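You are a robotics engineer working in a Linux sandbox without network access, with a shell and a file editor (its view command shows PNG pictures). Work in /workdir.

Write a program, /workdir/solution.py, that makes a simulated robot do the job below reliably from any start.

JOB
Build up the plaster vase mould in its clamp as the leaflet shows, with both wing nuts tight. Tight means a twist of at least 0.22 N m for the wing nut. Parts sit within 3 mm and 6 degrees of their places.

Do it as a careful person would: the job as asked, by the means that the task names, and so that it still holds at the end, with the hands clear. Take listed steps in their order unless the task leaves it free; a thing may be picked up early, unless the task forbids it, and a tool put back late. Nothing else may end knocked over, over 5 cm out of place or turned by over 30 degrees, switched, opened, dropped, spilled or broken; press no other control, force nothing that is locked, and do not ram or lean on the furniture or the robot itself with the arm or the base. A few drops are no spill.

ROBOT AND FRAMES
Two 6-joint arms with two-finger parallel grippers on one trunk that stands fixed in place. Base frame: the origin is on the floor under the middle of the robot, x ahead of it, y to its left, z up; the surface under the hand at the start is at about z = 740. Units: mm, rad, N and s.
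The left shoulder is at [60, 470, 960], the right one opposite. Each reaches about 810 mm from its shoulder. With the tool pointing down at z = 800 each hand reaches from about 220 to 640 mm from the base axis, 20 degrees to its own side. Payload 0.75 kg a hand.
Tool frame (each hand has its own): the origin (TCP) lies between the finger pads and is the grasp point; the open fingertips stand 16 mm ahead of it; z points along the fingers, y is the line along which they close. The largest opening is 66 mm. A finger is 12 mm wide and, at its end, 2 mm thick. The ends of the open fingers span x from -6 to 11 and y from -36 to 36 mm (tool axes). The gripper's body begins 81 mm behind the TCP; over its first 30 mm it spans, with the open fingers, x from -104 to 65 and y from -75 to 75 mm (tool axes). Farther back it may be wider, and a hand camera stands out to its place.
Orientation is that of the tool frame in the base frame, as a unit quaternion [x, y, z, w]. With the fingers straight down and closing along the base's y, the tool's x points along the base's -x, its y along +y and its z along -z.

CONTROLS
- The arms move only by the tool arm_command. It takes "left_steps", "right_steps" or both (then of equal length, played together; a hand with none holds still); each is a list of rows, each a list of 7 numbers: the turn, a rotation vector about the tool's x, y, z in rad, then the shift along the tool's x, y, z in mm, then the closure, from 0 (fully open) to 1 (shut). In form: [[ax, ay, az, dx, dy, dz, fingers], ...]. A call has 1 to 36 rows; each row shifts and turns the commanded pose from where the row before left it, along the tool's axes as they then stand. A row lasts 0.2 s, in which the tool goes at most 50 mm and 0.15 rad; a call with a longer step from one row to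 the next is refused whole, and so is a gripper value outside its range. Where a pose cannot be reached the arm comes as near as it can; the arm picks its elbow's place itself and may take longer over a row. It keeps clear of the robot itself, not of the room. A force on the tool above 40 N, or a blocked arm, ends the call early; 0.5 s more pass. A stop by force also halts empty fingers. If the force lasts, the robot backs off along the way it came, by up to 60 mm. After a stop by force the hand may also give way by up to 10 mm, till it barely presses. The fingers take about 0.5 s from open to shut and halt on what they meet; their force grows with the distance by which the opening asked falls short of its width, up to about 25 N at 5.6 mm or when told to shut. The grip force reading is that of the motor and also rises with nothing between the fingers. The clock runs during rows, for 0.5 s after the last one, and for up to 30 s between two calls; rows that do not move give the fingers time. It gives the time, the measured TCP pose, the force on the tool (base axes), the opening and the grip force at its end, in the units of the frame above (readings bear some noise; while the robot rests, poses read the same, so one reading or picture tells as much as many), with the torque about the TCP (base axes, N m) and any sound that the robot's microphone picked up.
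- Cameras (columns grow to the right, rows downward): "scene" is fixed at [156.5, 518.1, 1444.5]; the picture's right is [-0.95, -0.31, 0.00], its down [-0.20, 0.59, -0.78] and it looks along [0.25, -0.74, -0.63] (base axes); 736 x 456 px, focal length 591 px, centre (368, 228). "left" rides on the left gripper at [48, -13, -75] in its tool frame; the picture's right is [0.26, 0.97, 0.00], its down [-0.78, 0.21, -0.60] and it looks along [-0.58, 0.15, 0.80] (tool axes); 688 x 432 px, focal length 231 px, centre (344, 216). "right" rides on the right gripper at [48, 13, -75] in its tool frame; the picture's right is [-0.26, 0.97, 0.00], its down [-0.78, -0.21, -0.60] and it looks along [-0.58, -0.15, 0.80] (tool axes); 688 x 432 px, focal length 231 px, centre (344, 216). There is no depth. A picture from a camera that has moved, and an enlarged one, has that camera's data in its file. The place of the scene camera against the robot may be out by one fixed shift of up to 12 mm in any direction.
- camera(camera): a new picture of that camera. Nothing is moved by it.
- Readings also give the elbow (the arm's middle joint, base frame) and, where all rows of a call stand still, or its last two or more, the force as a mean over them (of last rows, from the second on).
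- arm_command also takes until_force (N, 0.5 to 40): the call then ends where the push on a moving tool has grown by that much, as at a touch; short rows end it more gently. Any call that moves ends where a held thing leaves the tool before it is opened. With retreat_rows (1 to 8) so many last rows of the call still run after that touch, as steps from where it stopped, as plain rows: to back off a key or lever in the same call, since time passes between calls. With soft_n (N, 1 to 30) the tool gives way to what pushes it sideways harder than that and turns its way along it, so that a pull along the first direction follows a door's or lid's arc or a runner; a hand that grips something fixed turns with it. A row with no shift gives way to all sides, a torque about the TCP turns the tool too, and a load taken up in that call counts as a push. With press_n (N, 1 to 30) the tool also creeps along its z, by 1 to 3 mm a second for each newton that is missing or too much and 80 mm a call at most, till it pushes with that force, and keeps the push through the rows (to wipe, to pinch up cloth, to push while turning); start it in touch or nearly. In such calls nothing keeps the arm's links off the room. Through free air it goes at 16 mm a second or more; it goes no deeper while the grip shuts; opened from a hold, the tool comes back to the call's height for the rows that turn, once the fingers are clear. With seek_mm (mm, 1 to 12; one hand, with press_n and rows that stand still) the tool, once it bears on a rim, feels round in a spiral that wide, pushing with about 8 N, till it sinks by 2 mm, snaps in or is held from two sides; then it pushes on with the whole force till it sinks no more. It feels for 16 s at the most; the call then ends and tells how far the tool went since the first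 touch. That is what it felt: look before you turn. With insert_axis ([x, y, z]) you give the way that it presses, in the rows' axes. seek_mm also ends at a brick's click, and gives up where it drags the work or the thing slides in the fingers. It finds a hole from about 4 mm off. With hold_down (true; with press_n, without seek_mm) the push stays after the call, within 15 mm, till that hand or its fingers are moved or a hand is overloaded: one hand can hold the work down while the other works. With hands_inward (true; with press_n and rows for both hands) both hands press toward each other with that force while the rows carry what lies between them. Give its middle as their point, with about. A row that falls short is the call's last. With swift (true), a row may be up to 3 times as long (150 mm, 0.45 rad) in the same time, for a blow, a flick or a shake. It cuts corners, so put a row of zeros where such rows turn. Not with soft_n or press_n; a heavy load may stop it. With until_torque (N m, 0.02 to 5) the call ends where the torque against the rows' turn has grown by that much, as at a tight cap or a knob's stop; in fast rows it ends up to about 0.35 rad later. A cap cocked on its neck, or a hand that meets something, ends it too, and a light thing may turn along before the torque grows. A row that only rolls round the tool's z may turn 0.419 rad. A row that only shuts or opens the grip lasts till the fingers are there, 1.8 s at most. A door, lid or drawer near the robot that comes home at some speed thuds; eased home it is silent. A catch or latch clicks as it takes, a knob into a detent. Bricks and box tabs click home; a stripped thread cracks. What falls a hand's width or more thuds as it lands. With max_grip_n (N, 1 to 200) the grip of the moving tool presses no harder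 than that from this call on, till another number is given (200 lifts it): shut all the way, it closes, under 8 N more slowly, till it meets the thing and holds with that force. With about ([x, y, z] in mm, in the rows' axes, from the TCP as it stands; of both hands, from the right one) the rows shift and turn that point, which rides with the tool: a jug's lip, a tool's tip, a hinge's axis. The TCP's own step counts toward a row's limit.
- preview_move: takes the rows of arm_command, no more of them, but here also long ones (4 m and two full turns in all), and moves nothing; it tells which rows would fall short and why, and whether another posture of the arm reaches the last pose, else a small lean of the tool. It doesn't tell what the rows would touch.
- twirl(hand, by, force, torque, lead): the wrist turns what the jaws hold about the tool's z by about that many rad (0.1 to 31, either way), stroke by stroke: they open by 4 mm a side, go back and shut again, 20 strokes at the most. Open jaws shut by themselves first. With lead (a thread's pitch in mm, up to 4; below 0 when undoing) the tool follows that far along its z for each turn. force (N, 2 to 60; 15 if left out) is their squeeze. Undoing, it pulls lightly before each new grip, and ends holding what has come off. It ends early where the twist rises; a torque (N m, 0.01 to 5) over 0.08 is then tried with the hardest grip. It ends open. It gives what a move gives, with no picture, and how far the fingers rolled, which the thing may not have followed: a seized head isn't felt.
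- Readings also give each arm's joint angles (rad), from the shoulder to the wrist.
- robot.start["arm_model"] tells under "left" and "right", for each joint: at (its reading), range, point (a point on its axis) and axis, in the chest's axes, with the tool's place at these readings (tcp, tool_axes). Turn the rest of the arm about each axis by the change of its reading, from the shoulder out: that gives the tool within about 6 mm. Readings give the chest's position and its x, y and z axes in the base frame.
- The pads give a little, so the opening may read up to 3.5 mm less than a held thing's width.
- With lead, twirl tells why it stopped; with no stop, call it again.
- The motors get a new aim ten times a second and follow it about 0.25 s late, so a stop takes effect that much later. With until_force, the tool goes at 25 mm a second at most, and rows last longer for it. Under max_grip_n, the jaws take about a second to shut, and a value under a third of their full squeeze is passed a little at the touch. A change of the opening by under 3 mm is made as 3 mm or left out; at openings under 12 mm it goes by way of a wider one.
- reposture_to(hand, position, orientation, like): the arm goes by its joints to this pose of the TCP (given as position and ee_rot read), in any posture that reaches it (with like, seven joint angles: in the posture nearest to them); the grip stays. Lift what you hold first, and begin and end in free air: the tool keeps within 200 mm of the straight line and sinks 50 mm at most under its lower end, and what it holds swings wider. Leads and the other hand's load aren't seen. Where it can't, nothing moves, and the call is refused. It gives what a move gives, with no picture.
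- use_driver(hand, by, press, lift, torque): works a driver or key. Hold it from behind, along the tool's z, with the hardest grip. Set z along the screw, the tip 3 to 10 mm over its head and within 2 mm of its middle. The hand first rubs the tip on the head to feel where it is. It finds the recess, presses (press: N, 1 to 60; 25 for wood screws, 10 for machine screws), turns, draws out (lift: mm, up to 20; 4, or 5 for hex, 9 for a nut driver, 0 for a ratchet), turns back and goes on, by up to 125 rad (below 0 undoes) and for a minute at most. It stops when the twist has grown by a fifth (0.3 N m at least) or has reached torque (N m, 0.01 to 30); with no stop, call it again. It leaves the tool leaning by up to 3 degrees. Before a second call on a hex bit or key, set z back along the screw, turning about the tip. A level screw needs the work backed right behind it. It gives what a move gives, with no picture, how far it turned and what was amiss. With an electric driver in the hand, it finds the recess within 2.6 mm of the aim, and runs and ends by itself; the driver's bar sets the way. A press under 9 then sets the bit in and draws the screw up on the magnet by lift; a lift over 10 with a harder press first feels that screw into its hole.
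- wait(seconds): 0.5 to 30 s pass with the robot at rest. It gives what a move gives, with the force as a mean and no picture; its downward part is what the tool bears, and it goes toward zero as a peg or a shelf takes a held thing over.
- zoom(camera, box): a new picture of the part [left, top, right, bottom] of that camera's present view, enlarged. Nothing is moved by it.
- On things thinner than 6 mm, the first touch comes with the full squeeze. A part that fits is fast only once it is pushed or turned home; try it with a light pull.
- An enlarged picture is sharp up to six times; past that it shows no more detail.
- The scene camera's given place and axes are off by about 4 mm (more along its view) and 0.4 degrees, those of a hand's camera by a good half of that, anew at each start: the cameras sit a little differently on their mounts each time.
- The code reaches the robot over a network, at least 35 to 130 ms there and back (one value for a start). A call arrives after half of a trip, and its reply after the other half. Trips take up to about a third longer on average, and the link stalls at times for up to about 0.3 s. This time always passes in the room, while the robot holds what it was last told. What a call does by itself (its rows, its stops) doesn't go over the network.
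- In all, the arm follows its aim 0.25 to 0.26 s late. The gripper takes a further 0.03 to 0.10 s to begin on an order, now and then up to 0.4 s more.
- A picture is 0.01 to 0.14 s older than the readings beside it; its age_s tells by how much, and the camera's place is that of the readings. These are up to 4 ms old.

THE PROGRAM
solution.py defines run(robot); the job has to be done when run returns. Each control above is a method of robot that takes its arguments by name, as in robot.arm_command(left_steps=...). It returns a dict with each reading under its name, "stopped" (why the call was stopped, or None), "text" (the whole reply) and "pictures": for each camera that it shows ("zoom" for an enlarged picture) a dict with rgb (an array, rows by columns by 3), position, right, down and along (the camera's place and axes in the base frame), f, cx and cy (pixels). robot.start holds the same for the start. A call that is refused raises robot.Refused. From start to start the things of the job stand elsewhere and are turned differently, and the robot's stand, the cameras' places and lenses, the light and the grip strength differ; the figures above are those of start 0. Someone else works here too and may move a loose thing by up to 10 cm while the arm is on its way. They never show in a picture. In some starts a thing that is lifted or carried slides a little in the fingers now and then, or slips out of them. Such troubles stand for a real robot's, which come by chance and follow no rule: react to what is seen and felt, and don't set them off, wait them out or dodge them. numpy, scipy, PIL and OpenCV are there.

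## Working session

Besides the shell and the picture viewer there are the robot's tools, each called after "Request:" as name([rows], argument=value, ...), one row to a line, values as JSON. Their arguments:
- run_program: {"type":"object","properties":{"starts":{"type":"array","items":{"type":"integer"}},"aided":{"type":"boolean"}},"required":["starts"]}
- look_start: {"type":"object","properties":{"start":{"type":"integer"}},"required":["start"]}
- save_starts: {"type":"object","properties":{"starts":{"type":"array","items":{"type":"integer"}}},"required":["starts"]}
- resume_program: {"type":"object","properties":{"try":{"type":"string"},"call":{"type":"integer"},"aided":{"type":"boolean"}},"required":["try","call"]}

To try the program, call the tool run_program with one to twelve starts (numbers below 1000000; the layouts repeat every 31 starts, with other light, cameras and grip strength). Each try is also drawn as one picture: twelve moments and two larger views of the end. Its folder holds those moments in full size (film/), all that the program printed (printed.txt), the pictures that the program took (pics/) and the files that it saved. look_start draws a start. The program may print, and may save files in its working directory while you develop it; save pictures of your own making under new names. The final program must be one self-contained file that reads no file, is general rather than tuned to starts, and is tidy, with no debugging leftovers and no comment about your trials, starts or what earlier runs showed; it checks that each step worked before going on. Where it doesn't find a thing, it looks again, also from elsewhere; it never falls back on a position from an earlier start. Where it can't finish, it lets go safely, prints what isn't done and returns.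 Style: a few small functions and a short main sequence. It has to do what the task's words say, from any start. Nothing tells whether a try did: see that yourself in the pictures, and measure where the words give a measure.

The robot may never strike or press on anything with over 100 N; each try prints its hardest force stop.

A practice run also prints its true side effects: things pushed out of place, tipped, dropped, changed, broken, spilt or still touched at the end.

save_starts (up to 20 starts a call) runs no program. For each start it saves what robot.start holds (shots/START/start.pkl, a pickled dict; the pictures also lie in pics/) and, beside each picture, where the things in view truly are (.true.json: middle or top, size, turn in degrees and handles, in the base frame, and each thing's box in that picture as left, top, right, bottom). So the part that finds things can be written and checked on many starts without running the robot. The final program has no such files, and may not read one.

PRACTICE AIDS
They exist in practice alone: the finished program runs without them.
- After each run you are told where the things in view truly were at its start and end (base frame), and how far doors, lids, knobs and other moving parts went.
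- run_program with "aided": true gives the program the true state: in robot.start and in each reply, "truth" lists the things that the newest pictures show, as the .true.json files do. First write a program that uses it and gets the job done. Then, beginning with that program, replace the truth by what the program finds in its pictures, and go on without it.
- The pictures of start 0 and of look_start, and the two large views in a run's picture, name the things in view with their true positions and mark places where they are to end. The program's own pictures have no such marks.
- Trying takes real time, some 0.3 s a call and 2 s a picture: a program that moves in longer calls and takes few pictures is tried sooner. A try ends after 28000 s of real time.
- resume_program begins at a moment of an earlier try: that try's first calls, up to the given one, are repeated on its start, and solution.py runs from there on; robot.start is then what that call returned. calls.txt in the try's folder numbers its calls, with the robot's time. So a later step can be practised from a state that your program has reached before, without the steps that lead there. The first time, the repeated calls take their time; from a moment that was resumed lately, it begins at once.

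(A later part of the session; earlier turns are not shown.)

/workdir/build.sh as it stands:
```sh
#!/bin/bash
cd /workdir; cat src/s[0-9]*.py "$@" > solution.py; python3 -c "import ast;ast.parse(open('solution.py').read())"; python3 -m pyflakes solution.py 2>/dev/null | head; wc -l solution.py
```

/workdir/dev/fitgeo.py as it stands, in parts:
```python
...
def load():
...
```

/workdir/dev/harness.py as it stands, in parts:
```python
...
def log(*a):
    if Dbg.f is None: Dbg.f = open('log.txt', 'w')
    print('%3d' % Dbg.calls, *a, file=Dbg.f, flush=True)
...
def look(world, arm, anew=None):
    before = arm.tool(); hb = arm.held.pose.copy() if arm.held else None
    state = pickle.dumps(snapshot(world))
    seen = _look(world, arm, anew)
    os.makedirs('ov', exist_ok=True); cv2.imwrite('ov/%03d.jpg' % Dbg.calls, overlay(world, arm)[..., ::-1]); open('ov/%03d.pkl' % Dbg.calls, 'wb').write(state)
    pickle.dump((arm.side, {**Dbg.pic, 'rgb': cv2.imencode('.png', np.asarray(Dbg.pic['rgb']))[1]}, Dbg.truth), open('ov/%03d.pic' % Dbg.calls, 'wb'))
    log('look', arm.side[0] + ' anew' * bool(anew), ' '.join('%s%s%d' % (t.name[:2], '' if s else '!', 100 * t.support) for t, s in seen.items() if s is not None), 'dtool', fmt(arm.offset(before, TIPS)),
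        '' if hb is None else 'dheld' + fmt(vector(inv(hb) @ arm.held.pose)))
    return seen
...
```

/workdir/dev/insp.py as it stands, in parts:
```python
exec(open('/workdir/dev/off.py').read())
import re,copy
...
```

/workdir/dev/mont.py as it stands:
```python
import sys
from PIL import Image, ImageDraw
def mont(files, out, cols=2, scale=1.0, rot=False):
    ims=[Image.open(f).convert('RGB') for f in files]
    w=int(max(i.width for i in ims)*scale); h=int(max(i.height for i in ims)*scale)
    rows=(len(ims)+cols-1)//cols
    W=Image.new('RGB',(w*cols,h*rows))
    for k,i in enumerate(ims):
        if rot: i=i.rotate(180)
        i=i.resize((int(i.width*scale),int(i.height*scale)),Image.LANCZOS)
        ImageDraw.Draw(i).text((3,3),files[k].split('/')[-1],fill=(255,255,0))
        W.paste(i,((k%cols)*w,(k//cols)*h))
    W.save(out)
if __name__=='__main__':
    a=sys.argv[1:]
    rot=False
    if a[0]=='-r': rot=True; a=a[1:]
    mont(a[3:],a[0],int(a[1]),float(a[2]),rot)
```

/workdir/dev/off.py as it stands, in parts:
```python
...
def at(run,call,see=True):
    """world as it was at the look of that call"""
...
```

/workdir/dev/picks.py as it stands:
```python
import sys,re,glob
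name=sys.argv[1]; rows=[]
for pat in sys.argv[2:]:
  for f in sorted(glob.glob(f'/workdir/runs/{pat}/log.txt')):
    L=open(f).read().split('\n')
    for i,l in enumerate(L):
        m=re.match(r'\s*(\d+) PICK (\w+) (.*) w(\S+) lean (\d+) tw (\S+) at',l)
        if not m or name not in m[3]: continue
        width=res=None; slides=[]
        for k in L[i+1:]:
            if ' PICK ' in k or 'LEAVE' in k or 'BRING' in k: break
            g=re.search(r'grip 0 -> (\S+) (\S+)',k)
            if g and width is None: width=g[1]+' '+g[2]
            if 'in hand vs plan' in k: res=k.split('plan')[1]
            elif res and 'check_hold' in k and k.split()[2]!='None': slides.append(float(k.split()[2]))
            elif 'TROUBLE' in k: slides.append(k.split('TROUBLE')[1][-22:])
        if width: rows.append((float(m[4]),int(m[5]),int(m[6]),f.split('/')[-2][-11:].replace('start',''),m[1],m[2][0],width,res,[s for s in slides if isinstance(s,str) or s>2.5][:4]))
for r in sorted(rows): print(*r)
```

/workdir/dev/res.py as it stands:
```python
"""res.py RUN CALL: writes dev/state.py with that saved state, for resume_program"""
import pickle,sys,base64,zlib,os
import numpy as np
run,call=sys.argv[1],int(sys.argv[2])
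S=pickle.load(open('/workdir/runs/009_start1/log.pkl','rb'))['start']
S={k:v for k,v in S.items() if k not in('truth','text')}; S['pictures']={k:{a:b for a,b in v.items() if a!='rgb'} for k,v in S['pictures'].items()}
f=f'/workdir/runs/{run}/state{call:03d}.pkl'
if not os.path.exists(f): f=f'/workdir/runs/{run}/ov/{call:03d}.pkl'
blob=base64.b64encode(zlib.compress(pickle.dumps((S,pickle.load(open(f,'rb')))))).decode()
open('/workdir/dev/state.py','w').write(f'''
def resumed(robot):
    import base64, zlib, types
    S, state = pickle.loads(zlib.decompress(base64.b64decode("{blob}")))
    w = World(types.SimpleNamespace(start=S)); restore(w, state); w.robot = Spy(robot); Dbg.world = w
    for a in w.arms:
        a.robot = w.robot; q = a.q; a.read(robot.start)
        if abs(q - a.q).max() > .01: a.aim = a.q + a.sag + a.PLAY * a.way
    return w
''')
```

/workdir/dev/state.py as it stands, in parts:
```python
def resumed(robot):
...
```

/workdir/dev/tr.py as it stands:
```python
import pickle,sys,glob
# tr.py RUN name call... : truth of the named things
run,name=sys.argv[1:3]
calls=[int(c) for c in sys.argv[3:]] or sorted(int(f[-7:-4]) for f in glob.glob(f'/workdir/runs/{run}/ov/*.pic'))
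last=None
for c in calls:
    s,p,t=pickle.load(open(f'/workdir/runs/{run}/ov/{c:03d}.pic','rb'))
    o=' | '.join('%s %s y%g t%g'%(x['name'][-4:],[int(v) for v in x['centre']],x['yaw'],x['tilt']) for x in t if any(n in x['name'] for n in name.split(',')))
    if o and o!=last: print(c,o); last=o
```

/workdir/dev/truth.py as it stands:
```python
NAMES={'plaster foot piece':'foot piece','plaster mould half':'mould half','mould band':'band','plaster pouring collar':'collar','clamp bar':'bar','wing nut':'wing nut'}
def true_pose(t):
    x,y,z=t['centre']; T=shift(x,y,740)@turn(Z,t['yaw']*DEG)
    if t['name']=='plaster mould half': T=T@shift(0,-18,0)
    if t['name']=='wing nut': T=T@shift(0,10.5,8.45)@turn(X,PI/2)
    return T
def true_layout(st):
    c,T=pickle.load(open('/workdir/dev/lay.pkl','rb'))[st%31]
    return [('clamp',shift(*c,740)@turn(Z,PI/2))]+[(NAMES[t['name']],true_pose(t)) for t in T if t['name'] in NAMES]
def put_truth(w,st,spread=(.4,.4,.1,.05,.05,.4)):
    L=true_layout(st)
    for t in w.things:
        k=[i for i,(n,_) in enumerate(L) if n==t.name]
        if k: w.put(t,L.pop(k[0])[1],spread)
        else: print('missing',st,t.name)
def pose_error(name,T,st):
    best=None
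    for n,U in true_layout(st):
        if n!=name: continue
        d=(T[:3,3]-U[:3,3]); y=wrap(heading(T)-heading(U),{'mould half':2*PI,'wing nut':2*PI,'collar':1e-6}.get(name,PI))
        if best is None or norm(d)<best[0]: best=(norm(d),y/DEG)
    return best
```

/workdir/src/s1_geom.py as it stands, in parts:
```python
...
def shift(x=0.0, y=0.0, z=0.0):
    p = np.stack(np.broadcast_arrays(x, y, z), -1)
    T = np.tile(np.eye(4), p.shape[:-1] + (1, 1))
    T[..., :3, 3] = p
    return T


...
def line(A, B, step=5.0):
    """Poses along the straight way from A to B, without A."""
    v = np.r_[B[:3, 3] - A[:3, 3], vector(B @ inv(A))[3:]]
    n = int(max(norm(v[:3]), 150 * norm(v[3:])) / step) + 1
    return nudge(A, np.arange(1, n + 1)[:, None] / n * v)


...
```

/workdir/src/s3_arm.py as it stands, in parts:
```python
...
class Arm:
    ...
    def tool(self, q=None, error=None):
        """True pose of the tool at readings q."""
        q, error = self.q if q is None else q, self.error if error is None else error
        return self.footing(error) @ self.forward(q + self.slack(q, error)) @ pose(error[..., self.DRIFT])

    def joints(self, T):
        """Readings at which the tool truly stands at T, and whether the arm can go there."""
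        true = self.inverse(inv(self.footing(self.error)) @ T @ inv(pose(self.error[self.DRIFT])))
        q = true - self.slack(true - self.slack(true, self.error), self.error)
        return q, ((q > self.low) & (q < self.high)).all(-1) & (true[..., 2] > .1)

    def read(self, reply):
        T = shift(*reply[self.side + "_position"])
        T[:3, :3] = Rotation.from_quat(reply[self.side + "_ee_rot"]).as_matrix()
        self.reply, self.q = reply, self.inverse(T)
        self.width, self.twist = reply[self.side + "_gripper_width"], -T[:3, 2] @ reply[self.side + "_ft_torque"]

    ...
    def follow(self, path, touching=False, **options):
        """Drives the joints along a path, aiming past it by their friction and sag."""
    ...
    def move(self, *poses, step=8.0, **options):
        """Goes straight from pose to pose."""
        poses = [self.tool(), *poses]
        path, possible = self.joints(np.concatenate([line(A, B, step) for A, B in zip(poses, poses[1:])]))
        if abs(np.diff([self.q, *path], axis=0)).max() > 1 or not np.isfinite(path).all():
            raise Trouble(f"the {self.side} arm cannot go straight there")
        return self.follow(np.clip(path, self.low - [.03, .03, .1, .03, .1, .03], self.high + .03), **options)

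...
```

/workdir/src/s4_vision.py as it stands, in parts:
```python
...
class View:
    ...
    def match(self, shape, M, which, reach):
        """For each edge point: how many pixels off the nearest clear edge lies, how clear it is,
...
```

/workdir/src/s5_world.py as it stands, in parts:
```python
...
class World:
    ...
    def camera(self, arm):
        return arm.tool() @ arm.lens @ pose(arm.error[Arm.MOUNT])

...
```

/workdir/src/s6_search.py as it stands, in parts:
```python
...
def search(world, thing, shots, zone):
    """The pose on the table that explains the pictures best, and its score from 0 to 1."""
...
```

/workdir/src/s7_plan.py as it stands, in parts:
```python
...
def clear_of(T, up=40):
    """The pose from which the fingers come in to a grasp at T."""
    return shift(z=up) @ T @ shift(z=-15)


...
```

```bash
cd /workdir && sed -n '500,600p' runs/024_start16/log.txt | cut -c1-230; sed -n '355,400p' runs/024_start16/calls.txt | cut -c1-200 | head -20
```

```text
340   trim True [-0.2  1.4  0.4  0.1 -0.2  0.2]
341   move  miss [ 1.   0.5  3.3  0.4 -0.4  0. ] F [-3.5 -7.5 -0.7]
342   grip 0 -> 37.1 23.0N
343   grip 20.9 -> 20.7 0.1N
344   move  miss [-1.  -0.   1.4 -0.1  0.2 -0.2] F [ 5.3 -5.9 -0.7]
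345   travel [ 1.9  0.4 -4.9  1.2  0.8  0.2]
346   move  miss [ 0.1  0.6  0.1 -0.   0.2 -0.1] F [-0.8 -1.1 -4.9]
347 look r wi94 ba99 ba98 wi90 mo86 mo!29 fo73 cl96 dtool [ 0.4 -0.   0.   0.  -0.  -0. ] dheld[-0.   0.1 -2.   0.6  0.9 -0.1]
347   check_hold 2.3 [ -67.2  120.8  225.1   46.7  -30.9 -108.4]
347   pick in hand vs plan [-0.3  3.1 -0.1  1.1  0.8  0.2]
347   plan right goal final w38 lean 13 t1432
347 INSERT  t1432
347 CARRY  t1432
349 look r wi97 ba90 ba100 mo78 fo79 cl90 wi95 dtool [ 0.5  1.  -0.1 -0.   0.3  0. ] dheld[-0.  -0.  -0.4 -1.1  0.2 -0. ]
349   check_hold 0.6 [-81.9   0.9 179.5  -0.9   0.2  15. ]
350   move  miss [ 0.4 -1.5  0.9 -0.2 -0.  -0.1] F [2.4 3.9 3.1]
351 look r wi93 ba76 co76 ba96 mo77 fo!50 cl91 wi95 dtool [-0.   0.5  1.1  0.1 -0.1  0. ] dheld[-0.1 -0.   0.4 -0.   0.2  0.1]
351   check_hold 0.4 [-80.8   0.1 170.3  -0.2  -0.2  15.1]
352   move  miss [ 0.5 -0.3  2.5 -0.  -0.4  0.1] F [ 8.8 13.1  1.4]
358   trim True [-0.4 -0.2 -1.2 -0.5 -0.1 -0.2]
359 look r wi94 ba88 ba100 mo82 fo69 cl94 wi99 dtool [ 0.1 -0.5 -0.7 -0.1  0.  -0.1] dheld[-0.  -0.   0.  -0.1  0.2  0. ]
359   check_hold 0.1 [-81.   -0.6 167.9  -0.5  -0.7  15.3]
359 START_THREAD  t1452
360   follow [-80.2  -0.5 160.4   0.1  -0.6  15.3] F [-2.  -2.   3.6]
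361   follow [-78.7  -2.1 158.3  -0.5  -0.7 -26.6] F [ 7.1 10.4  8.8]
362 STOPPED arm_command stopped in row 2 (right hand): the force on the tool passed its limit at 40 N (the readings are from after the stop); the commanded pose is now the measured one
362 TROUBLE the right arm was stopped: stopped in row 2 (right hand): the force on the tool passed its limit at 40 N (the readings are from after the stop); the commanded pose is now the measured one
362   plan right goal final w38 lean 11 t1458
362 INSERT  t1458
362 CARRY  t1458
364 look r wi62 ba97 ba100 mo76 fo85 cl92 wi85 dtool [-0.1 -0.1 -0.3 -0.   0.1  0. ] dheld[-0.4  0.8 -0.3  1.9  0.5 -0.5]
364   check_hold 1.1 [-79.4   0.3 203.4  -0.2  -0.7  14.7]
365   move  miss [ -1.9  -0.3 -11.3  -0.8   1.1   0.2] F [ 9.2 12.1  1.8]
366 look r wi78 ba96 ba100 mo75 fo88 cl93 wi90 dtool [-0.   0.2 -0.   0.   0.   0. ] dheld[-0.4  0.3 -0.2  0.3  1.  -0.9]
366   check_hold 0.7 [-82.1  -1.9 183.   -1.3   0.2  13.8]
367   move  miss [ 1.2 -1.4 -0.4 -0.3  0.1 -0.3] F [0.7 1.2 1.4]
369   trim True [ 0.2 -0.  -0.1 -0.   0.2  0.1]
370 look r wi86 ba85 ba100 mo77 fo77 cl91 wi91 dtool [ 0.1 -0.1  0.1 -0.   0.  -0.1] dheld[-0.2 -0.   0.3 -0.3  0.8 -0.2]
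370   check_hold 0.5 [-81.8  -0.  166.3  -0.9   0.4  14.7]
370 START_THREAD  t1473
371   follow [-81.7   1.2 159.5  -0.4   0.5  14.7] F [-4.8 -6.8  0.4]
372   follow [-81.    0.7 159.6  -0.6   0.4 -32.9] F [ -8.2 -13.   -3.4]
373   follow [-80.5   0.4 167.6  -0.9  -0.1 -32.9] F [ 6.6  9.1 -0.5]
373   start_thread False [-80.5   0.4 167.6  -0.9  -0.1 -32.9]
374   follow [-79.5   1.  175.2  -1.1  -0.4 -32.8] F [ -9.1 -14.   -2.9]
374   move touch miss [ 0.7 -1.  -5.2 -0.2  0.3 -0.2] F [ -9.1 -14.   -2.9]
375   move  miss [-0.6 -0.5 -0.5 -0.3  0.1 -0.2] F [ 8.9 12.5  1.9]
376 look r wi87 ba84 ba100 mo75 fo69 cl88 wi92 dtool [ 0.2 -0.2  0.  -0.  -0.1  0. ] dheld[-0.3 -0.9  0.3 -2.7  1.  -0.5]
376   check_hold 1.2 [-81.   -1.5 172.8  -3.1  -0.   14.7]
377   move  miss [ 1.4  0.5 -1.4  0.1 -0.1 -0.2] F [ -8.8 -11.2  -2.5]
383   trim False [ 1.2 -0.8 -3.9 -0.3 -0.4  0.1]
384 look r wi89 ba96 ba100 mo87 fo71 cl93 wi89 dtool [-0.2  0.2 -0.1 -0.   0.  -0. ] dheld[-0.2 -0.2  0.1 -0.5  0.8  0.1]
384   check_hold 0.4 [-81.3   0.5 170.1  -0.6   0.1  15.1]
390   trim True [-0.   0.3 -1.2  0.3  0.3  0.1]
391 look r wi89 ba98 ba100 mo86 fo90 cl95 wi95 dtool [ 0.1 -0.   0.1  0.1 -0.   0. ] dheld[-0.1 -0.   0.2  0.1  0.5  0.1]
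391   check_hold 0.4 [-82.   -0.2 167.3  -0.6   0.7  15. ]
391 START_THREAD  t1509
392   follow [-81.9  -1.7 159.6  -0.4   1.1  14.9] F [-5.2 -6.1  3.3]
393   follow [-83.1  -0.6 157.5   0.    1.8 -45. ] F [ -9.8 -14.9   0. ]
394   follow [-83.2  -0.4 157.7  -0.2   1.7 -45.4] F [  4.8   4.2 -12.1]
395   follow [-83.2  -0.6 157.6  -0.3   1.6 -45.5] F [-1.3 -4.4 -9.3]
395   start_thread True [-83.2  -0.6 157.6  -0.3   1.6 -45.5]
395   insert [-83.2  -0.6 157.6  -0.3   1.6 -45.5]
395 LEAVE_IN_PLACE  t1520
396   grip 48 -> 48.3 0.0N
397 STOPPED arm_command stopped in row 10 (right hand): the force on the tool passed its limit at 41 N (the readings are from after the stop); the commanded pose is now the measured one
397 TROUBLE the right arm was stopped: stopped in row 10 (right hand): the force on the tool passed its limit at 41 N (the readings are from after the stop); the commanded pose is now the measured one
397   plan left goal final w38 lean 19 t1525
397 PICK left wing nut w38 lean 20 tw 0 at [-83.2  -0.6 157.6  -0.3   1.6 -45.5] t1525
398 STOPPED arm_command stopped in row 4 (right hand): the force on the tool passed its limit at 42 N (the readings are from after the stop); the commanded pose is now the measured one
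398 TROUBLE the right arm was stopped: stopped in row 4 (right hand): the force on the tool passed its limit at 42 N (the readings are from after the stop); the commanded pose is now the measured one
398   plan left goal final w38 lean 19 t1527
398 PICK left wing nut w38 lean 20 tw 0 at [-83.2  -0.6 157.6  -0.3   1.6 -45.5] t1527
400   travel [  3.4  -0.1 -10.1  -0.4   0.2   0.7]
402   travel [ 4.   4.4 11.3 -1.1 -0.9  0.5]
403 look l wi98 ba97 cl91 dtool [-0.9 -0.9 -0.3  1.2 -1.3  0.7] 
404   move  miss [-0.1 -0.5  3.2 -0.3 -0.2 -0. ] F [ 10.5 -12.4   1.3]
405 look l wi97 ba97 cl90 dtool [-0.2 -0.2  0.1  0.1 -0.   0.1] 
406   move  miss [ 0.1 -0.3 -2.9  0.2  0.  -0.2] F [-2.5  4.5  0.4]
406   trim True [ 0.1 -0.3 -2.9  0.2  0.  -0.2]
407   move  miss [ 0.5  0.3 -1.1 -0.1  0.   0.1] F [-6.3  9.2 -1.7]
408   grip 0 -> 37.1 23.6N
409 STOPPED arm_command stopped in row 7 (left hand): the held thing left the tool; the commanded pose is now the measured one
409 TROUBLE the left arm was stopped: stopped in row 7 (left hand): the held thing left the tool; the commanded pose is now the measured one
410   grip 66 -> 65.6 0.1N
411   move  miss [ 1.7  0.5 -2.1  0.4  0.1  0.2] F [-9.1 11.4 -5.1]
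411 SURVEY  t1575
413   travel [ 1.5 -1.7 -3.   1.6  1.4 -0.1]
415   travel [ 2.2  1.6 18.   2.4 -0.9 -0.3]
416 look r ba97 ba98 wi89 mo90 mo67 fo77 cl94 dtool [ 0.3  0.4  0.2 -0.1  0.1 -0.1] 
417   travel [ 0.3 -1.8 -0.4 -0.3 -0.3 -0.2]
418 look r ba98 wi91 fo67 cl93 dtool [-0.4  0.5  0.2  0.1 -0.1  0. ] 
419   travel [ 0.1  1.7  6.9  0.6 -0.6 -0. ]
420 look r ba96 cl92 dtool [ 0.4 -0.2 -0.1 -0.2  0.2 -0. ] 
421   travel [ 0.4 -0.2 -1.7  0.   0.   0.1]
422 look r ba98 ba100 mo100 fo72 cl93 dtool [-0.5  0.1  0.1  0.2  0.2 -0. ] 
423   travel [ 0.   2.2 -7.  -0.3  1.9  0.1]
424   travel [-2.5 -0.9 12.2 -1.4 -1.1 -0.1]
425 look l ba95 ba88 mo82 fo78 wi85 cl89 dtool [ 0.  -0.2 -0.7  0.2 -0.1 -0.1] 
426   travel [ 0.5 -0.5 -0.4  0.5  0.   0.2]
427 look l ba94 wi81 fo78 cl99 dtool [-0.3 -0.3  0.7 -0.1  0.   0.1] 
355 846.6 s arm_command
356 847.6 s arm_command
357 848.5 s arm_command
358 849.5 s arm_command
359 849.6 s camera
360 852.1 s arm_command
361 854.5 s arm_command
362 855.4 s arm_command
363 860.3 s arm_command
364 860.3 s camera
365 862.6 s arm_command
366 862.7 s camera
367 865.2 s arm_command
368 866.2 s arm_command
369 867.2 s arm_command
370 867.2 s camera
371 869.7 s arm_command
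372 872.1 s arm_command
373 873.2 s arm_command
374 874.2 s arm_command
```

```bash
cd /workdir && cat > /tmp/e.py <<'E'
exec(open('/workdir/dev/off.py').read())
import re
for c in (359,391):
    w,arm,pic=at('024_start16',c,False); print(c,arm.q,arm.aim,arm.joints(clear_of(shift(z=-9)@arm.tool()))[0],arm.joints(clear_of(shift(z=-9)@arm.tool(),0))[0])
w,arm,pic=at('024_start16',403,False); print(arm.q)
rows=[]
for f in sorted(glob.glob('/workdir/runs/024_*/log.txt')):
    prev=''
    for l in open(f):
        m=re.match(r'\s*(\d+) look (\w)',l)
        k=re.search(r'move  miss .* F \[(.*)\]',prev)
        if m and k:
            s=pickle.load(open(f.replace('log.txt','ov/%03d.pkl'%int(m[1])),'rb'))['arms'][m[2]=='l']
            rows.append((s['q'][2],norm(np.array(k[1].split(),float)),s['q'][4]))
        prev=l
R=np.array(rows)
for a,b in zip((0,.2,.3,.35,.4,.45,.5,.6,.8,1.2),(.2,.3,.35,.4,.45,.5,.6,.8,1.2,3)):
    x=R[(R[:,0]>=a)&(R[:,0]<b),1]
    if len(x): print(a,b,len(x),x.mean().round(1),x.max().round(1))
E
python3 /tmp/e.py; grep -h "STOPPED" runs/0[12]*/log.txt | grep force | wc -l; grep "STOPPED" runs/02*/log.txt | grep force | cut -c1-150
```

```text
359 [ 0.9  1.   0.6 -0.1  1.3 -2.5] [ 0.9  0.9  0.6 -0.1  1.3 -2.5] [ 0.9  1.   0.5 -0.1  1.5 -2.5] [ 0.9  1.   0.6 -0.1  1.3 -2.5]
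391 [ 0.9  1.   0.6 -0.   1.3 -2.5] [ 0.9  0.9  0.6 -0.   1.3 -2.5] [ 0.9  1.   0.5 -0.   1.5 -2.5] [ 0.9  0.9  0.7 -0.   1.3 -2.5]
[-0.9  0.9  0.6 -0.   1.2 -0.2]
0 0.2 4 10.2 16.3
0.3 0.35 2 14.9 15.0
0.35 0.4 1 10.6 10.6
0.4 0.45 5 9.9 19.8
0.45 0.5 3 10.8 18.5
0.5 0.6 26 8.6 17.9
0.6 0.8 121 7.8 19.9
0.8 1.2 158 5.7 15.4
1.2 3 178 5.0 10.9
48
runs/022_start15/log.txt:108 STOPPED arm_command stopped in row 4 (left hand): the force on the tool passed its limit at 45 N (the readings are from a
runs/022_start4/log.txt:379 STOPPED arm_command stopped in row 7 (left hand): the force on the tool passed its limit at 40 N (the readings are from af
runs/024_start16/log.txt:362 STOPPED arm_command stopped in row 2 (right hand): the force on the tool passed its limit at 40 N (the readings are from 
runs/024_start16/log.txt:397 STOPPED arm_command stopped in row 10 (right hand): the force on the tool passed its limit at 41 N (the readings are from
runs/024_start16/log.txt:398 STOPPED arm_command stopped in row 4 (right hand): the force on the tool passed its limit at 42 N (the readings are from 
runs/024_start17/log.txt:215 STOPPED arm_command stopped in row 6 (right hand): the force on the tool passed its limit at 40 N (the readings are from 
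runs/024_start17/log.txt:217 STOPPED arm_command stopped in row 6 (right hand): the force on the tool passed its limit at 40 N (the readings are from 
runs/024_start8/log.txt:305 STOPPED arm_command stopped in row 27 (right hand): the force on the tool passed its limit at 46 N (the readings are from 
runs/024_start8/log.txt:306 STOPPED arm_command stopped in row 9 (right hand): the force on the tool passed its limit at 46 N (the readings are from a
runs/024_start8/log.txt:307 STOPPED arm_command stopped in row 8 (right hand): the force on the tool passed its limit at 46 N (the readings are from a
runs/024_start8/log.txt:308 STOPPED arm_command stopped in row 8 (right hand): the force on the tool passed its limit at 44 N (the readings are from a
runs/024_start8/log.txt:309 STOPPED arm_command stopped in row 7 (right hand): the force on the tool passed its limit at 43 N (the readings are from a
runs/024_start8/log.txt:310 STOPPED arm_command stopped in row 7 (right hand): the force on the tool passed its limit at 44 N (the readings are from a
runs/024_start8/log.txt:311 STOPPED arm_command stopped in row 7 (right hand): the force on the tool passed its limit at 47 N (the readings are from a
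runs/024_start8/log.txt:312 STOPPED arm_command stopped in row 7 (right hand): the force on the tool passed its limit at 47 N (the readings are from a
runs/024_start8/log.txt:313 STOPPED arm_command stopped in row 6 (right hand): the force on the tool passed its limit at 47 N (the readings are from a
runs/024_start8/log.txt:314 STOPPED arm_command stopped in row 7 (right hand): the force on the tool passed its limit at 47 N (the readings are from a
runs/024_start8/log.txt:315 STOPPED arm_command stopped in row 6 (right hand): the force on the tool passed its limit at 47 N (the readings are from a
runs/024_start8/log.txt:316 STOPPED arm_command stopped in row 6 (right hand): the force on the tool passed its limit at 51 N (the readings are from a
runs/024_start8/log.txt:317 STOPPED arm_command stopped in row 6 (right hand): the force on the tool passed its limit at 47 N (the readings are from a
runs/024_start8/log.txt:318 STOPPED arm_command stopped in row 6 (right hand): the force on the tool passed its limit at 49 N (the readings are from a
runs/024_start8/log.txt:319 STOPPED arm_command stopped in row 6 (right hand): the force on the tool passed its limit at 47 N (the readings are from a
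runs/024_start8/log.txt:320 STOPPED arm_command stopped in row 6 (right hand): the force on the tool passed its limit at 49 N (the readings are from a
runs/024_start8/log.txt:324 STOPPED arm_command stopped in row 8 (right hand): the force on the tool passed its limit at 53 N (the readings are from a
runs/024_start8/log.txt:325 STOPPED arm_command stopped in row 11 (right hand): the force on the tool passed its limit at 51 N (the readings are from 
runs/024_start8/log.txt:328 STOPPED arm_command stopped in row 6 (right hand): the force on the tool passed its limit at 40 N (the readings are from a
runs/025_start8/log.txt:305 STOPPED arm_command stopped in row 27 (right hand): the force on the tool passed its limit at 49 N (the readings are from 
runs/025_start8/log.txt:306 STOPPED arm_command stopped in row 9 (right hand): the force on the tool passed its limit at 47 N (the readings are from a
runs/025_start8/log.txt:307 STOPPED arm_command stopped in row 8 (right hand): the force on the tool passed its limit at 45 N (the readings are from a
runs/025_start8/log.txt:308 STOPPED arm_command stopped in row 8 (right hand): the force on the tool passed its limit at 44 N (the readings are from a
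runs/025_start8/log.txt:309 STOPPED arm_command stopped in row 7 (right hand): the force on the tool passed its limit at 42 N (the readings are from a
runs/025_start8/log.txt:310 STOPPED arm_command stopped in row 7 (right hand): the force on the tool passed its limit at 45 N (the readings are from a
runs/025_start8/log.txt:311 STOPPED arm_command stopped in row 7 (right hand): the force on the tool passed its limit at 47 N (the readings are from a
runs/025_start8/log.txt:312 STOPPED arm_command stopped in row 7 (right hand): the force on the tool passed its limit at 47 N (the readings are from a
runs/025_start8/log.txt:313 STOPPED arm_command stopped in row 6 (right hand): the force on the tool passed its limit at 48 N (the readings are from a
runs/025_start8/log.txt:314 STOPPED arm_command stopped in row 7 (right hand): the force on the tool passed its limit at 47 N (the readings are from a
runs/025_start8/log.txt:315 STOPPED arm_command stopped in row 6 (right hand): the force on the tool passed its limit at 49 N (the readings are from a
runs/025_start8/log.txt:316 STOPPED arm_command stopped in row 6 (right hand): the force on the tool passed its limit at 47 N (the readings are from a
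runs/025_start8/log.txt:317 STOPPED arm_command stopped in row 6 (right hand): the force on the tool passed its limit at 46 N (the readings are from a
runs/025_start8/log.txt:318 STOPPED arm_command stopped in row 6 (right hand): the force on the tool passed its limit at 48 N (the readings are from a
runs/025_start8/log.txt:319 STOPPED arm_command stopped in row 6 (right hand): the force on the tool passed its limit at 51 N (the readings are from a
runs/025_start8/log.txt:320 STOPPED arm_command stopped in row 6 (right hand): the force on the tool passed its limit at 48 N (the readings are from a
```

```bash
cd /workdir && ls runs/024_start16 runs/024_start16/film; sed -n '394,400p' runs/024_start16/calls.txt; python3 dev/tr.py 024_start16 nut,clamp,bar 349 359 364 370 391 403 416; cat runs/024_start16/printed.txt | head; python3 dev/mont.py /tmp/m.png 2 1 runs/024_start16/ov/{359,364,391,403}.jpg
```

```text
runs/024_start16:
calls.txt
film
film.png
log.txt
ov
pics
printed.txt
solution.py
state020.pkl
state072.pkl
state125.pkl
state157.pkl
state191.pkl
state225.pkl
state291.pkl
state323.pkl

runs/024_start16/film:
00_0s.png
01_38s.png
02_107s.png
03_159s.png
04_207s.png
05_288s.png
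06_395s.png
07_490s.png
08_611s.png
09_758s.png
10_984s.png
11_1173s.png
394 898.8 s arm_command
395 899.7 s arm_command
396 901.1 s arm_command
397 903.4 s arm_command
398 904.9 s arm_command
399 912.9 s arm_command
400 919.0 s arm_command
349  bar [441, 70, 885] y90 t0 |  nut [338, 45, 748] y168 t90 |  nut [439, -12, 930] y105 t2
359  bar [441, 70, 885] y90 t0 |  nut [338, 45, 748] y168 t90 |  nut [440, -11, 918] y105 t2
364  bar [441, 70, 885] y90 t0 |  nut [338, 45, 748] y168 t90 |  nut [440, -10, 955] y104 t7
370  bar [441, 70, 885] y90 t0 |  nut [338, 45, 748] y168 t90 |  nut [440, -12, 918] y105 t7
391  bar [441, 70, 885] y90 t0 |  nut [338, 45, 748] y168 t90 |  nut [440, -12, 919] y106 t4
403  bar [441, 70, 885] y90 t0 |  nut [338, 45, 748] y168 t90 |  nut [440, -12, 910] y48 t0
Not finished: the wing nut was not found. Not in place: wing nut, wing nut. The wing nuts are not both tight.
```

View /tmp/m.png

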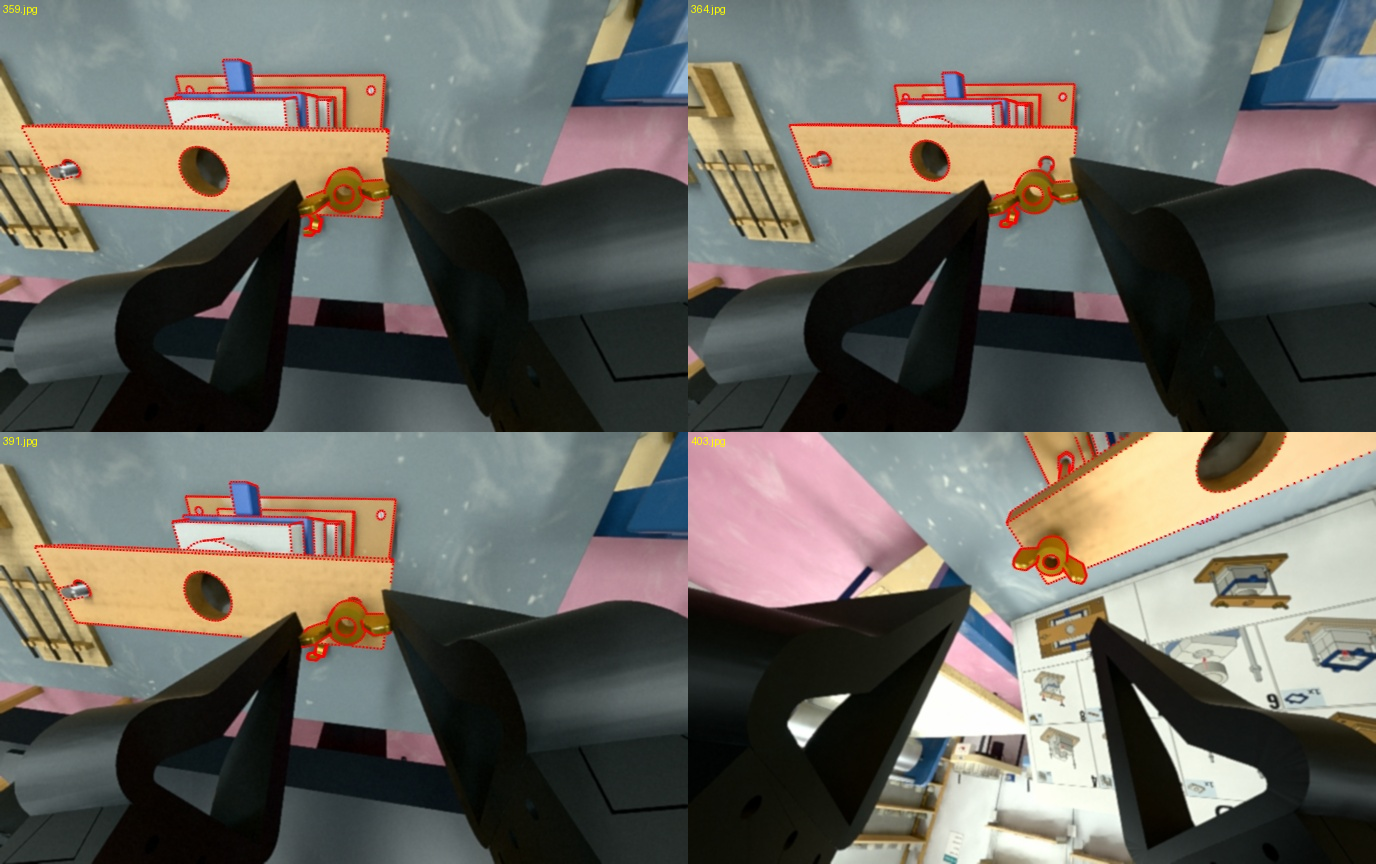

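```bash
cd /workdir && cat > /tmp/x7.py <<'E'
def run(robot):
    w = resumed(robot); a = w.arms[0]; a.held = None; a.closure = 1 - 48 / 66
    def show(s): log(s, np.round(a.q * 100), np.round((a.aim - a.q) * 1000), np.array(a.reply['right_force']), np.array(a.reply['right_ft_torque']) * 10, a.reply['stopped'] and a.reply['stopped'][:60])
    T = a.tool(); show('start')
    for U in np.concatenate([line(T, clear_of(T, 0), 6), line(clear_of(T, 0), clear_of(T, 52), 6)]):
        try: a.follow([a.joints(U)[0]])
        except Trouble: pass
        show('step')
    for step in (6, 6, 3, 3, 12):
        for U in (clear_of(T, 0), clear_of(T)):
            try: a.move(U, step=step)
            except Trouble: pass
            show('move %d' % step)
    log(a.reply['text'])
    cv2.imwrite('scene.png', np.asarray(w.robot.camera(camera='scene')['pictures']['scene']['rgb'])[..., ::-1])
E
python3 dev/res.py 024_start16 391 && ./build.sh dev/harness.py dev/state.py /tmp/x7.py
```

```text
1754 solution.py
```

Request:
resume_program(try="024_start16", call=396, aided=true)

```text
start 16: the program ran to its end; ended at 937 s after 23 calls; force stops 1, the hardest at 40 N; side effects: none; picture: runs/026_start16/film.png
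truly, at the start (base frame, mm): plaster foot piece middle [523.0, -118.0, 754.0], turned 98.0 degrees; plaster mould half middle [470.0, 284.0, 780.0], turned 147.0 degrees; plaster mould half middle [515.0, 196.0, 780.0], turned 176.0 degrees; mould band middle [319.0, -112.0, 748.0], turned 23.0 degrees; plaster pouring collar middle [282.0, 277.0, 754.0], turned 3.0 degrees; clamp bar middle [276.0, 85.0, 747.0], turned -90.0 degrees; wing nut middle [338.0, 45.0, 748.0], turned 168.0 degrees; wing nut middle [564.0, -1.0, 748.0], turned 112.0 degrees; firing rod middle [355.0, 410.0, 763.0], turned 0.0 degrees; drilled post middle [495.0, 450.0, 838.0], turned -90.0 degrees
truly, at the end (base frame, mm): plaster foot piece middle [441.0, 71.0, 772.0], turned -90.0 degrees; plaster mould half middle [423.0, 71.0, 816.0], turned 90.0 degrees; plaster mould half middle [460.0, 71.0, 816.0], turned -90.0 degrees; mould band middle [441.0, 71.0, 829.0], turned 90.0 degrees; plaster pouring collar middle [442.0, 72.0, 863.0], turned -118.0 degrees; clamp bar middle [440.0, 69.0, 885.0], turned 90.0 degrees; wing nut middle [338.0, 45.0, 748.0], turned 168.0 degrees; wing nut middle [440.0, -12.0, 910.0], turned -66.0 degrees; mould leaflet middle [697.0, 9.0, 873.0], turned -89.0 degrees; firing rod middle [355.0, 410.0, 763.0], turned 0.0 degrees; firing rod middle [355.0, 450.0, 763.0], turned 0.0 degrees; firing rod middle [355.0, 490.0, 763.0], turned 0.0 degrees; drilled post middle [495.0, 450.0, 838.0], turned -90.0 degrees; rod rest middle [400.0, 450.0, 753.0], turned -90.0 degrees; square foot middle [420.0, 610.0, 759.0], turned -90.0 degrees
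truly, parts that move: brown post carton left top flap turns from 90 (shut) to 0 (open) degrees: 0 at the start, 0 to 0 on the way, 0 at the end; slab roller bed slides from 0 (shut) to 480 (open) mm: 0 at the start, 0 to 0 on the way, 0 at the end
```

```bash
cd /workdir && grep -v "move  miss" runs/026_start16/log.txt | cut -c1-200
```

```text
390 start [  95.  119.   24.  -21.  164. -142.] [ -3. -17. -23.  -3.   6.   2.] [ 8.5 12.4  2.3] [-1.8  1.4 -0.1] None
391 step [  96.  120.   22.  -22.  167. -142.] [ -7.  20. -31.   3.   9.  -7.] [-4.  -7.2 -0.4] [ 1.7 -0.3  0.5] None
392 step [  96.  121.   19.  -21.  169. -143.] [-3. 11. -5.  4.  4. -3.] [-6.1 -8.6 -1.7] [ 0.3 -0.5 -0.2] None
393 step [  96.  123.   11.  -22.  173. -144.] [-3.  8. -0. -0.  2.  1.] [-4.2 -5.3 -1.3] [ 1.6 -0.5  0.3] None
394 step [  96.  125.    6.  -22.  177. -145.] [-2. 11. -5. -4.  4. -3.] [-3.6 -5.2 -1.6] [ 1.9 -1.1  0.2] None
395 step [  96.  125.    6.  -22.  177. -145.] [-2. 11. -5. -1.  4. -3.] [-1.9 -2.7 -0.9] [ 1.4 -1.2  0.5] None
396 step [  96.  122.   12.  -21.  174. -145.] [ 1. 11. -5. -1.  4. -3.] [ 6.7  9.  -0.5] [-1.8  0.9 -0.2] None
397 step [  96.  121.   10.  -21.  177. -144.] [ 1. 11. -5. -4.  4. -3.] [ 3.1  3.1 -1.5] [-0.3  1.   0. ] None
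398 TEXT right hand out of reach, approached as far as the arm can: row 1 (row 1: the arm is stretched; short by 10.0 mm and 0.017 rad)
398 step [  96.  121.    8.  -21.  178. -145.] [ 1. 11. -5. -4.  4. -3.] [ 2.6  3.7 -2.2] [ 0.1  0.7 -0.1] None
399 step [  96.  120.    7.  -22.  180. -145.] [ 1. 11. -5. -4.  4. -3.] [ 1.9  1.9 -3.2] [ 1.5 -1.1  0.3] None
400 step [  96.  123.    0.  -22.  184. -147.] [-0.  9. -4. -5.  4. -1.] [ 1.3  1.8 -3.5] [ 1.8 -1.2  0.2] None
401 step [  96.  115.    5.  -22.  184. -147.] [ -1. -27.  -2.  -4.   4.  -3.] [ 2.8  4.6 -0.2] [-0.9  0.2 -0.7] None
402 step [  96.  115.   12.  -22.  181. -145.] [ 1. 11. -5. -4.  4. -3.] [-5.  -8.3 -2.5] [ 1.2 -0.9  0.5] None
403 move 6 [  96.  127.    4.  -21.  176. -144.] [ 2. 11. -5.  4. -4.  3.] [-0.5 -0.6  1.4] [-1.6  0.6 -0.2] None
404 move 6 [  96.  125.    8.  -23.  186. -147.] [ -0. -27.   5.  -4.   4.  -3.] [ 5.8  8.2 -1.2] [ 1.7 -2.5  0.7] None
405 move 6 [  96.  128.    0.  -21.  180. -145.] [  3. -27.   5.   4.  -4.   3.] [ 0.1 -0.6 -0.8] [-2.1  0.9 -0.5] None
406 move 6 [  96.  122.   13.  -22.  183. -147.] [ -2. -26.  -8.  -3.  14.  -2.] [-0.6 -1.  -2.4] [ 2.7 -1.1  0.4] None
407 move 3 [  96.  126.   11.  -21.  172. -143.] [ -2. -16.  -7.   2.   5.   0.] [4.4 6.2 0.5] [-1.5  0.7 -0.5] None
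408 move 3 [  96.  121.   10.  -23.  186. -147.] [  1. -30.  24.   1.  -8.   0.] [1.8 3.1 0.1] [-1.1  0.5 -0.6] None
409 move 3 [  96.  122.   17.  -22.  175. -143.] [ 2. 11.  5.  4. -4.  3.] [-21.9 -31.    4.7] [ 0.8 -1.3  0.2] None
410 move 3 [  96.  118.   21.  -22.  175. -146.] [  3. -27.  -5.  -2.   4.  -3.] [ 9.1 13.1  2. ] [-2.   1.  -0.5] None
411 move 12 [  96.  125.   10.  -21.  173. -143.] [-2. -7. 11. -3. -6. -1.] [ 2.6  3.8 -0.5] [-1.4  0.6  0. ] None
412 move 12 [  96.  129.    0.  -22.  191. -149.] [ -1. -27.   5.  -4.   4.  -3.] [ 1.3  1.8 -3.9] [ 1.8 -0.9  0.7] None
412 clock: 937.4
left_position: [227.1, 405.4, 1082.6]
left_ee_rot: [-0.033, 0.999, -0.022, 0.015]
left_force: [-1.1, 0.6, 0.8]
left_ft_torque: [0.01, -0.03, 0.01]
left_gripper_width: 20.7
left_finger_force: 0.1
left_joint angles: [0.335, -0.621, 0.0, 2.047, 0.03, 1.674, 0.405]
left_elbow: [-59.1, 512.0, 1239.0]
right_position: [421.9, -27.8, 935.8]
right_ee_rot: [0.922, -0.372, 0.096, 0.052]
right_force: [1.3, 1.8, -3.9]
right_ft_torque: [0.18, -0.09, 0.07]
right_gripper_width: 48.6
right_finger_force: 0.2
right_joint angles: [0.958, 1.08, 0.0, 0.215, -0.223, 1.897, -1.484]
right_elbow: [228.1, -230.9, 1049.1]
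right joints allow a turn about the tool's z of: [4.538, -1.571]
chest position: [0.0, 0.1, 960.1]
chest axes: [[1.0, 0.0, 0.0], [0.0, 1.0, 0.0], [0.0, 0.0, 1.0]]
stops so far: 1, the hardest at 40 N
```

```bash
cd /workdir && python3 dev/picks.py nut '02[0-4]_*' | awk '{k=$1; n[k]++; if (n[k]<=14 || $0 ~ /tool|miss|show|slid/) print}' | cut -c1-170; python3 dev/picks.py band '02[0-4]_*' | cut -c1-150
```

```text
11.0 0 0 020_18 361 r 11.4 33.3N  [ -0.2   4.5  -0.3   0.6  -1.  -18.6] []
11.0 0 0 021_18 361 r 10.7 33.1N  [ 0.1  0.8  0.2 -0.4  0.8 -2.9] []
11.0 0 0 021_18 378 l 11.0 33.4N  [ 0.2  2.3 -0.2  1.   2.2  2.5] []
11.0 0 0 022_13 323 r 11.2 28.4N  [-2.4  0.1 -0.8  0.4 -0.1 -0.4] ['ut is not where it was']
11.0 0 0 024_17 684 r 11.2 33.2N  [ 1.8 -1.   0.   0.9 -3.3  4.2] []
11.0 0 0 024_17 881 l 10.9 33.2N  [-0.4  3.4 -0.3  0.9  2.6 -0.7] []
11.0 1 0 024_0 313 l 10.8 25.2N  [ 0.2  2.4  0.3 -0.9 -1.6 -2.5] []
11.0 1 0 024_1 682 l 10.7 33.0N  [ 0.   1.9 -0.1 -1.1 -0.1 -0.1] []
11.0 2 0 024_16 323 l 10.9 23.1N  [ 2.7  0.7 -0.2  0.4  0.5  9.4] []
11.0 2 0 024_2 447 l 10.5 32.6N  [ 1.2 -3.5 -0.1  2.1  0.8 -0.9] []
11.0 2 0 024_9 557 r 10.8 25.9N  [-0.9  0.7 -0.1  0.4 -1.7 -0.4] []
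11.0 3 0 020_18 379 l 10.9 32.8N  [ 0.2  1.3 -0.1  0.3 -0.2  6.7] []
11.0 3 0 024_1 702 r 10.7 33.7N  [ 0.6  2.4 -0.2  1.4 -1.5 14.8] []
11.0 4 0 024_5 366 l 11.2 33.5N  [ 0.3  0.1 -0.1 -0.1  3.2 -5.2] []
32.0 34 0 024_5 40 l 31.6 32.6N  [ 0.3  0.6 -0.9  1.1  0.2 -0.5] []
32.0 35 0 024_16 20 l 31.6 23.1N  [ 0.1  0.1 -0.7  0.6  1.6  4.2] ['s now the measured one']
32.0 35 0 024_2 21 r 36.0 32.8N  [ 1.8  0.4  0.4 -0.6  0.9 -0.3] []
32.0 35 0 024_6 22 l 4.9 31.0N None ['ut is not where it was', 'y to move the wing nut', 'y to move the wing nut', 'y to move the wing nut']
38.0 2 0 022_4 386 r 36.0 32.4N  [-0.3  0.2  0.2  0.5 -0.5 -0.3] []
38.0 6 0 024_2 658 l 37.4 33.2N  [ 0.1  0.5  0.7  1.2 -0.9 -0.4] []
38.0 10 0 022_4 625 l 36.0 33.1N  [-1.4  1.   2.   0.5  3.2  1. ] []
38.0 10 0 024_0 489 r 36.2 24.6N  [ 0.3  1.1  3.1 -0.5 -0.7  0.3] []
38.0 20 0 024_16 398 l 37.1 23.6N None ['s now the measured one']
38.0 23 0 024_1 753 r 36.9 32.8N  [-0.4 -0.8  1.   0.6 -0.6  0.4] []
38.0 29 0 024_17 918 r 36.1 32.9N  [ 0.7 -1.6  0.4 -2.  -0.2  0.1] []
38.0 32 0 022_13 544 l 36.2 28.0N  [ 0.4  0.9  2.1  0.2 -0.1  0.3] []
38.0 32 0 024_17 715 r 37.2 32.8N  [ 0.2  1.2 -1.9  0.8 -0.3 -1. ] []
38.0 33 0 022_4 368 r 37.2 32.4N None ['s now the measured one']
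38.0 33 0 024_1 733 l 36.9 33.1N  [-0.5  1.7  0.1 -0.4  0.5 -0.5] []
38.0 33 0 024_17 898 r 37.0 33.5N  [-0.1  3.2 -1.3  1.   0.1 -1.2] []
38.0 34 0 022_13 374 r 36.0 28.0N  [ 0.2  2.2 -0.4  0.1 -0.4 -0.9] []
38.0 34 0 024_0 326 r 36.5 25.6N  [-0.1  3.   0.6  0.8  0.7  0.3] [4.8]
11.5 9 0 024_0 217 r 13.0 25.6N  [ 0.4  0.5  1.   0.3 -1.   0.4] []
11.5 9 0 024_1 339 r 12.8 33.2N  [ 0.2 -2.1  0.8  0.2  0.3 -0.5] []
11.5 9 0 024_16 191 l 12.9 22.9N  [ 0.   0.1  1.   0.2  0.2 -0.6] [3.4]
11.5 9 0 024_17 326 r 12.9 32.9N  [-0.3 -1.8 -0.8 -1.4 -0.8  1.1] [3.5]
11.5 9 0 024_2 246 r 12.9 32.9N  [ 0.6 -0.8  0.9  0.9  0.8 -0.5] [14.4, 12.9, 'as slid in the fingers', 9.8]
11.5 10 0 020_0 229 r 13.0 25.4N  [-0.4 -0.   0.  -0.6 -2.1 -0.7] ['ot show in the fingers']
11.5 10 0 020_0 256 r 13.0 25.2N  [-1.  -0.9  0.5 -0.6 -1.6 -1.2] []
11.5 10 0 020_11 142 r 13.0 27.0N  [-0.3 -0.3  0.4  0.7  1.8  0. ] ['ot show in the fingers']
11.5 10 0 020_11 181 r 13.0 27.3N  [ 0.1 -1.1  0.9  0.5  0.9 -0.6] []
11.5 10 0 020_18 155 r 12.8 32.6N  [-0.4 -7.4  2.  -1.4 -1.5 -0.6] ['ot show in the fingers']
11.5 10 0 020_18 195 r 13.0 32.8N  [ 0.4 -2.5  0.5 -0.7 -2.   0.1] ['ot show in the fingers']
11.5 10 0 020_18 225 r 13.0 33.3N  [-1.4 -3.5  1.4 -0.8 -1.3 -1.7] ['ot show in the fingers']
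11.5 10 0 020_18 255 r 12.8 33.3N  [-0.5 -2.2  1.3 -0.6 -1.5 -0.8] ['ot show in the fingers']
11.5 10 0 020_18 286 r 12.8 33.2N  [-0.8 -4.1  0.7 -1.3 -1.3 -0.9] []
11.5 10 0 022_13 216 r 12.8 28.5N  [ 0.5  0.  -1.1 -0.8  1.7 -1. ] []
11.5 10 0 022_4 208 r 12.8 32.8N  [ 0.4 -0.   0.9  1.4  0.6  1.1] []
11.5 10 0 024_17 250 r 12.9 33.3N  [-0.7  0.7  0.5 -0.4  1.3  0.7] [42.1, 7.8, 2.7, 6.6]
11.5 10 0 024_3 306 r 12.8 32.9N  [-1.5 -6.5 -5.  -2.6  1.2  0.4] [2.7, 5.3, 39.2]
11.5 10 0 024_5 249 r 12.9 33.3N  [ 0.1 -0.5  1.4  0.5  0.8 -0.2] [2.7]
11.5 10 0 024_8 165 r 12.9 32.7N  [-0.7  0.6  0.4 -0.6  1.3  0.6] [3.7]
11.5 10 0 024_9 251 r 13.0 26.2N  [ 0.7  3.2 -1.8  0.9 -0.3  0.3] []
11.5 11 0 022_9 149 l 13.0 25.3N  [  0.5   0.1  13.2 -17.5  -1.5   0.4] ['s now the measured one', 'the band was not found', 'the band was not found',
11.5 12 0 024_2 315 r 12.9 33.2N  [-2.5  0.  -3.7 -7.6  1.2  0.9] [8.1, 'as slid in the fingers', 7.3, 30.0]
11.5 15 0 022_9 115 r 13.0 26.6N  [-2.5 -2.8 -1.1 -0.9  1.  -1.2] ['and does not sit right']
11.5 15 0 024_3 366 r 12.8 32.9N  [ 0.9  1.7 -4.4  1.   0.2  0.4] [5.0]
11.5 36 0 024_17 368 r 12.9 33.0N  [-0.1  0.6 -3.2  1.8 -0.8  0.5] [3.8, 2.8, 3.2]
11.5 36 0 024_17 493 r 12.9 32.9N  [ 0.8  0.7  2.9 -0.4 -2.1  0.9] [7.1, 6.8]
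```

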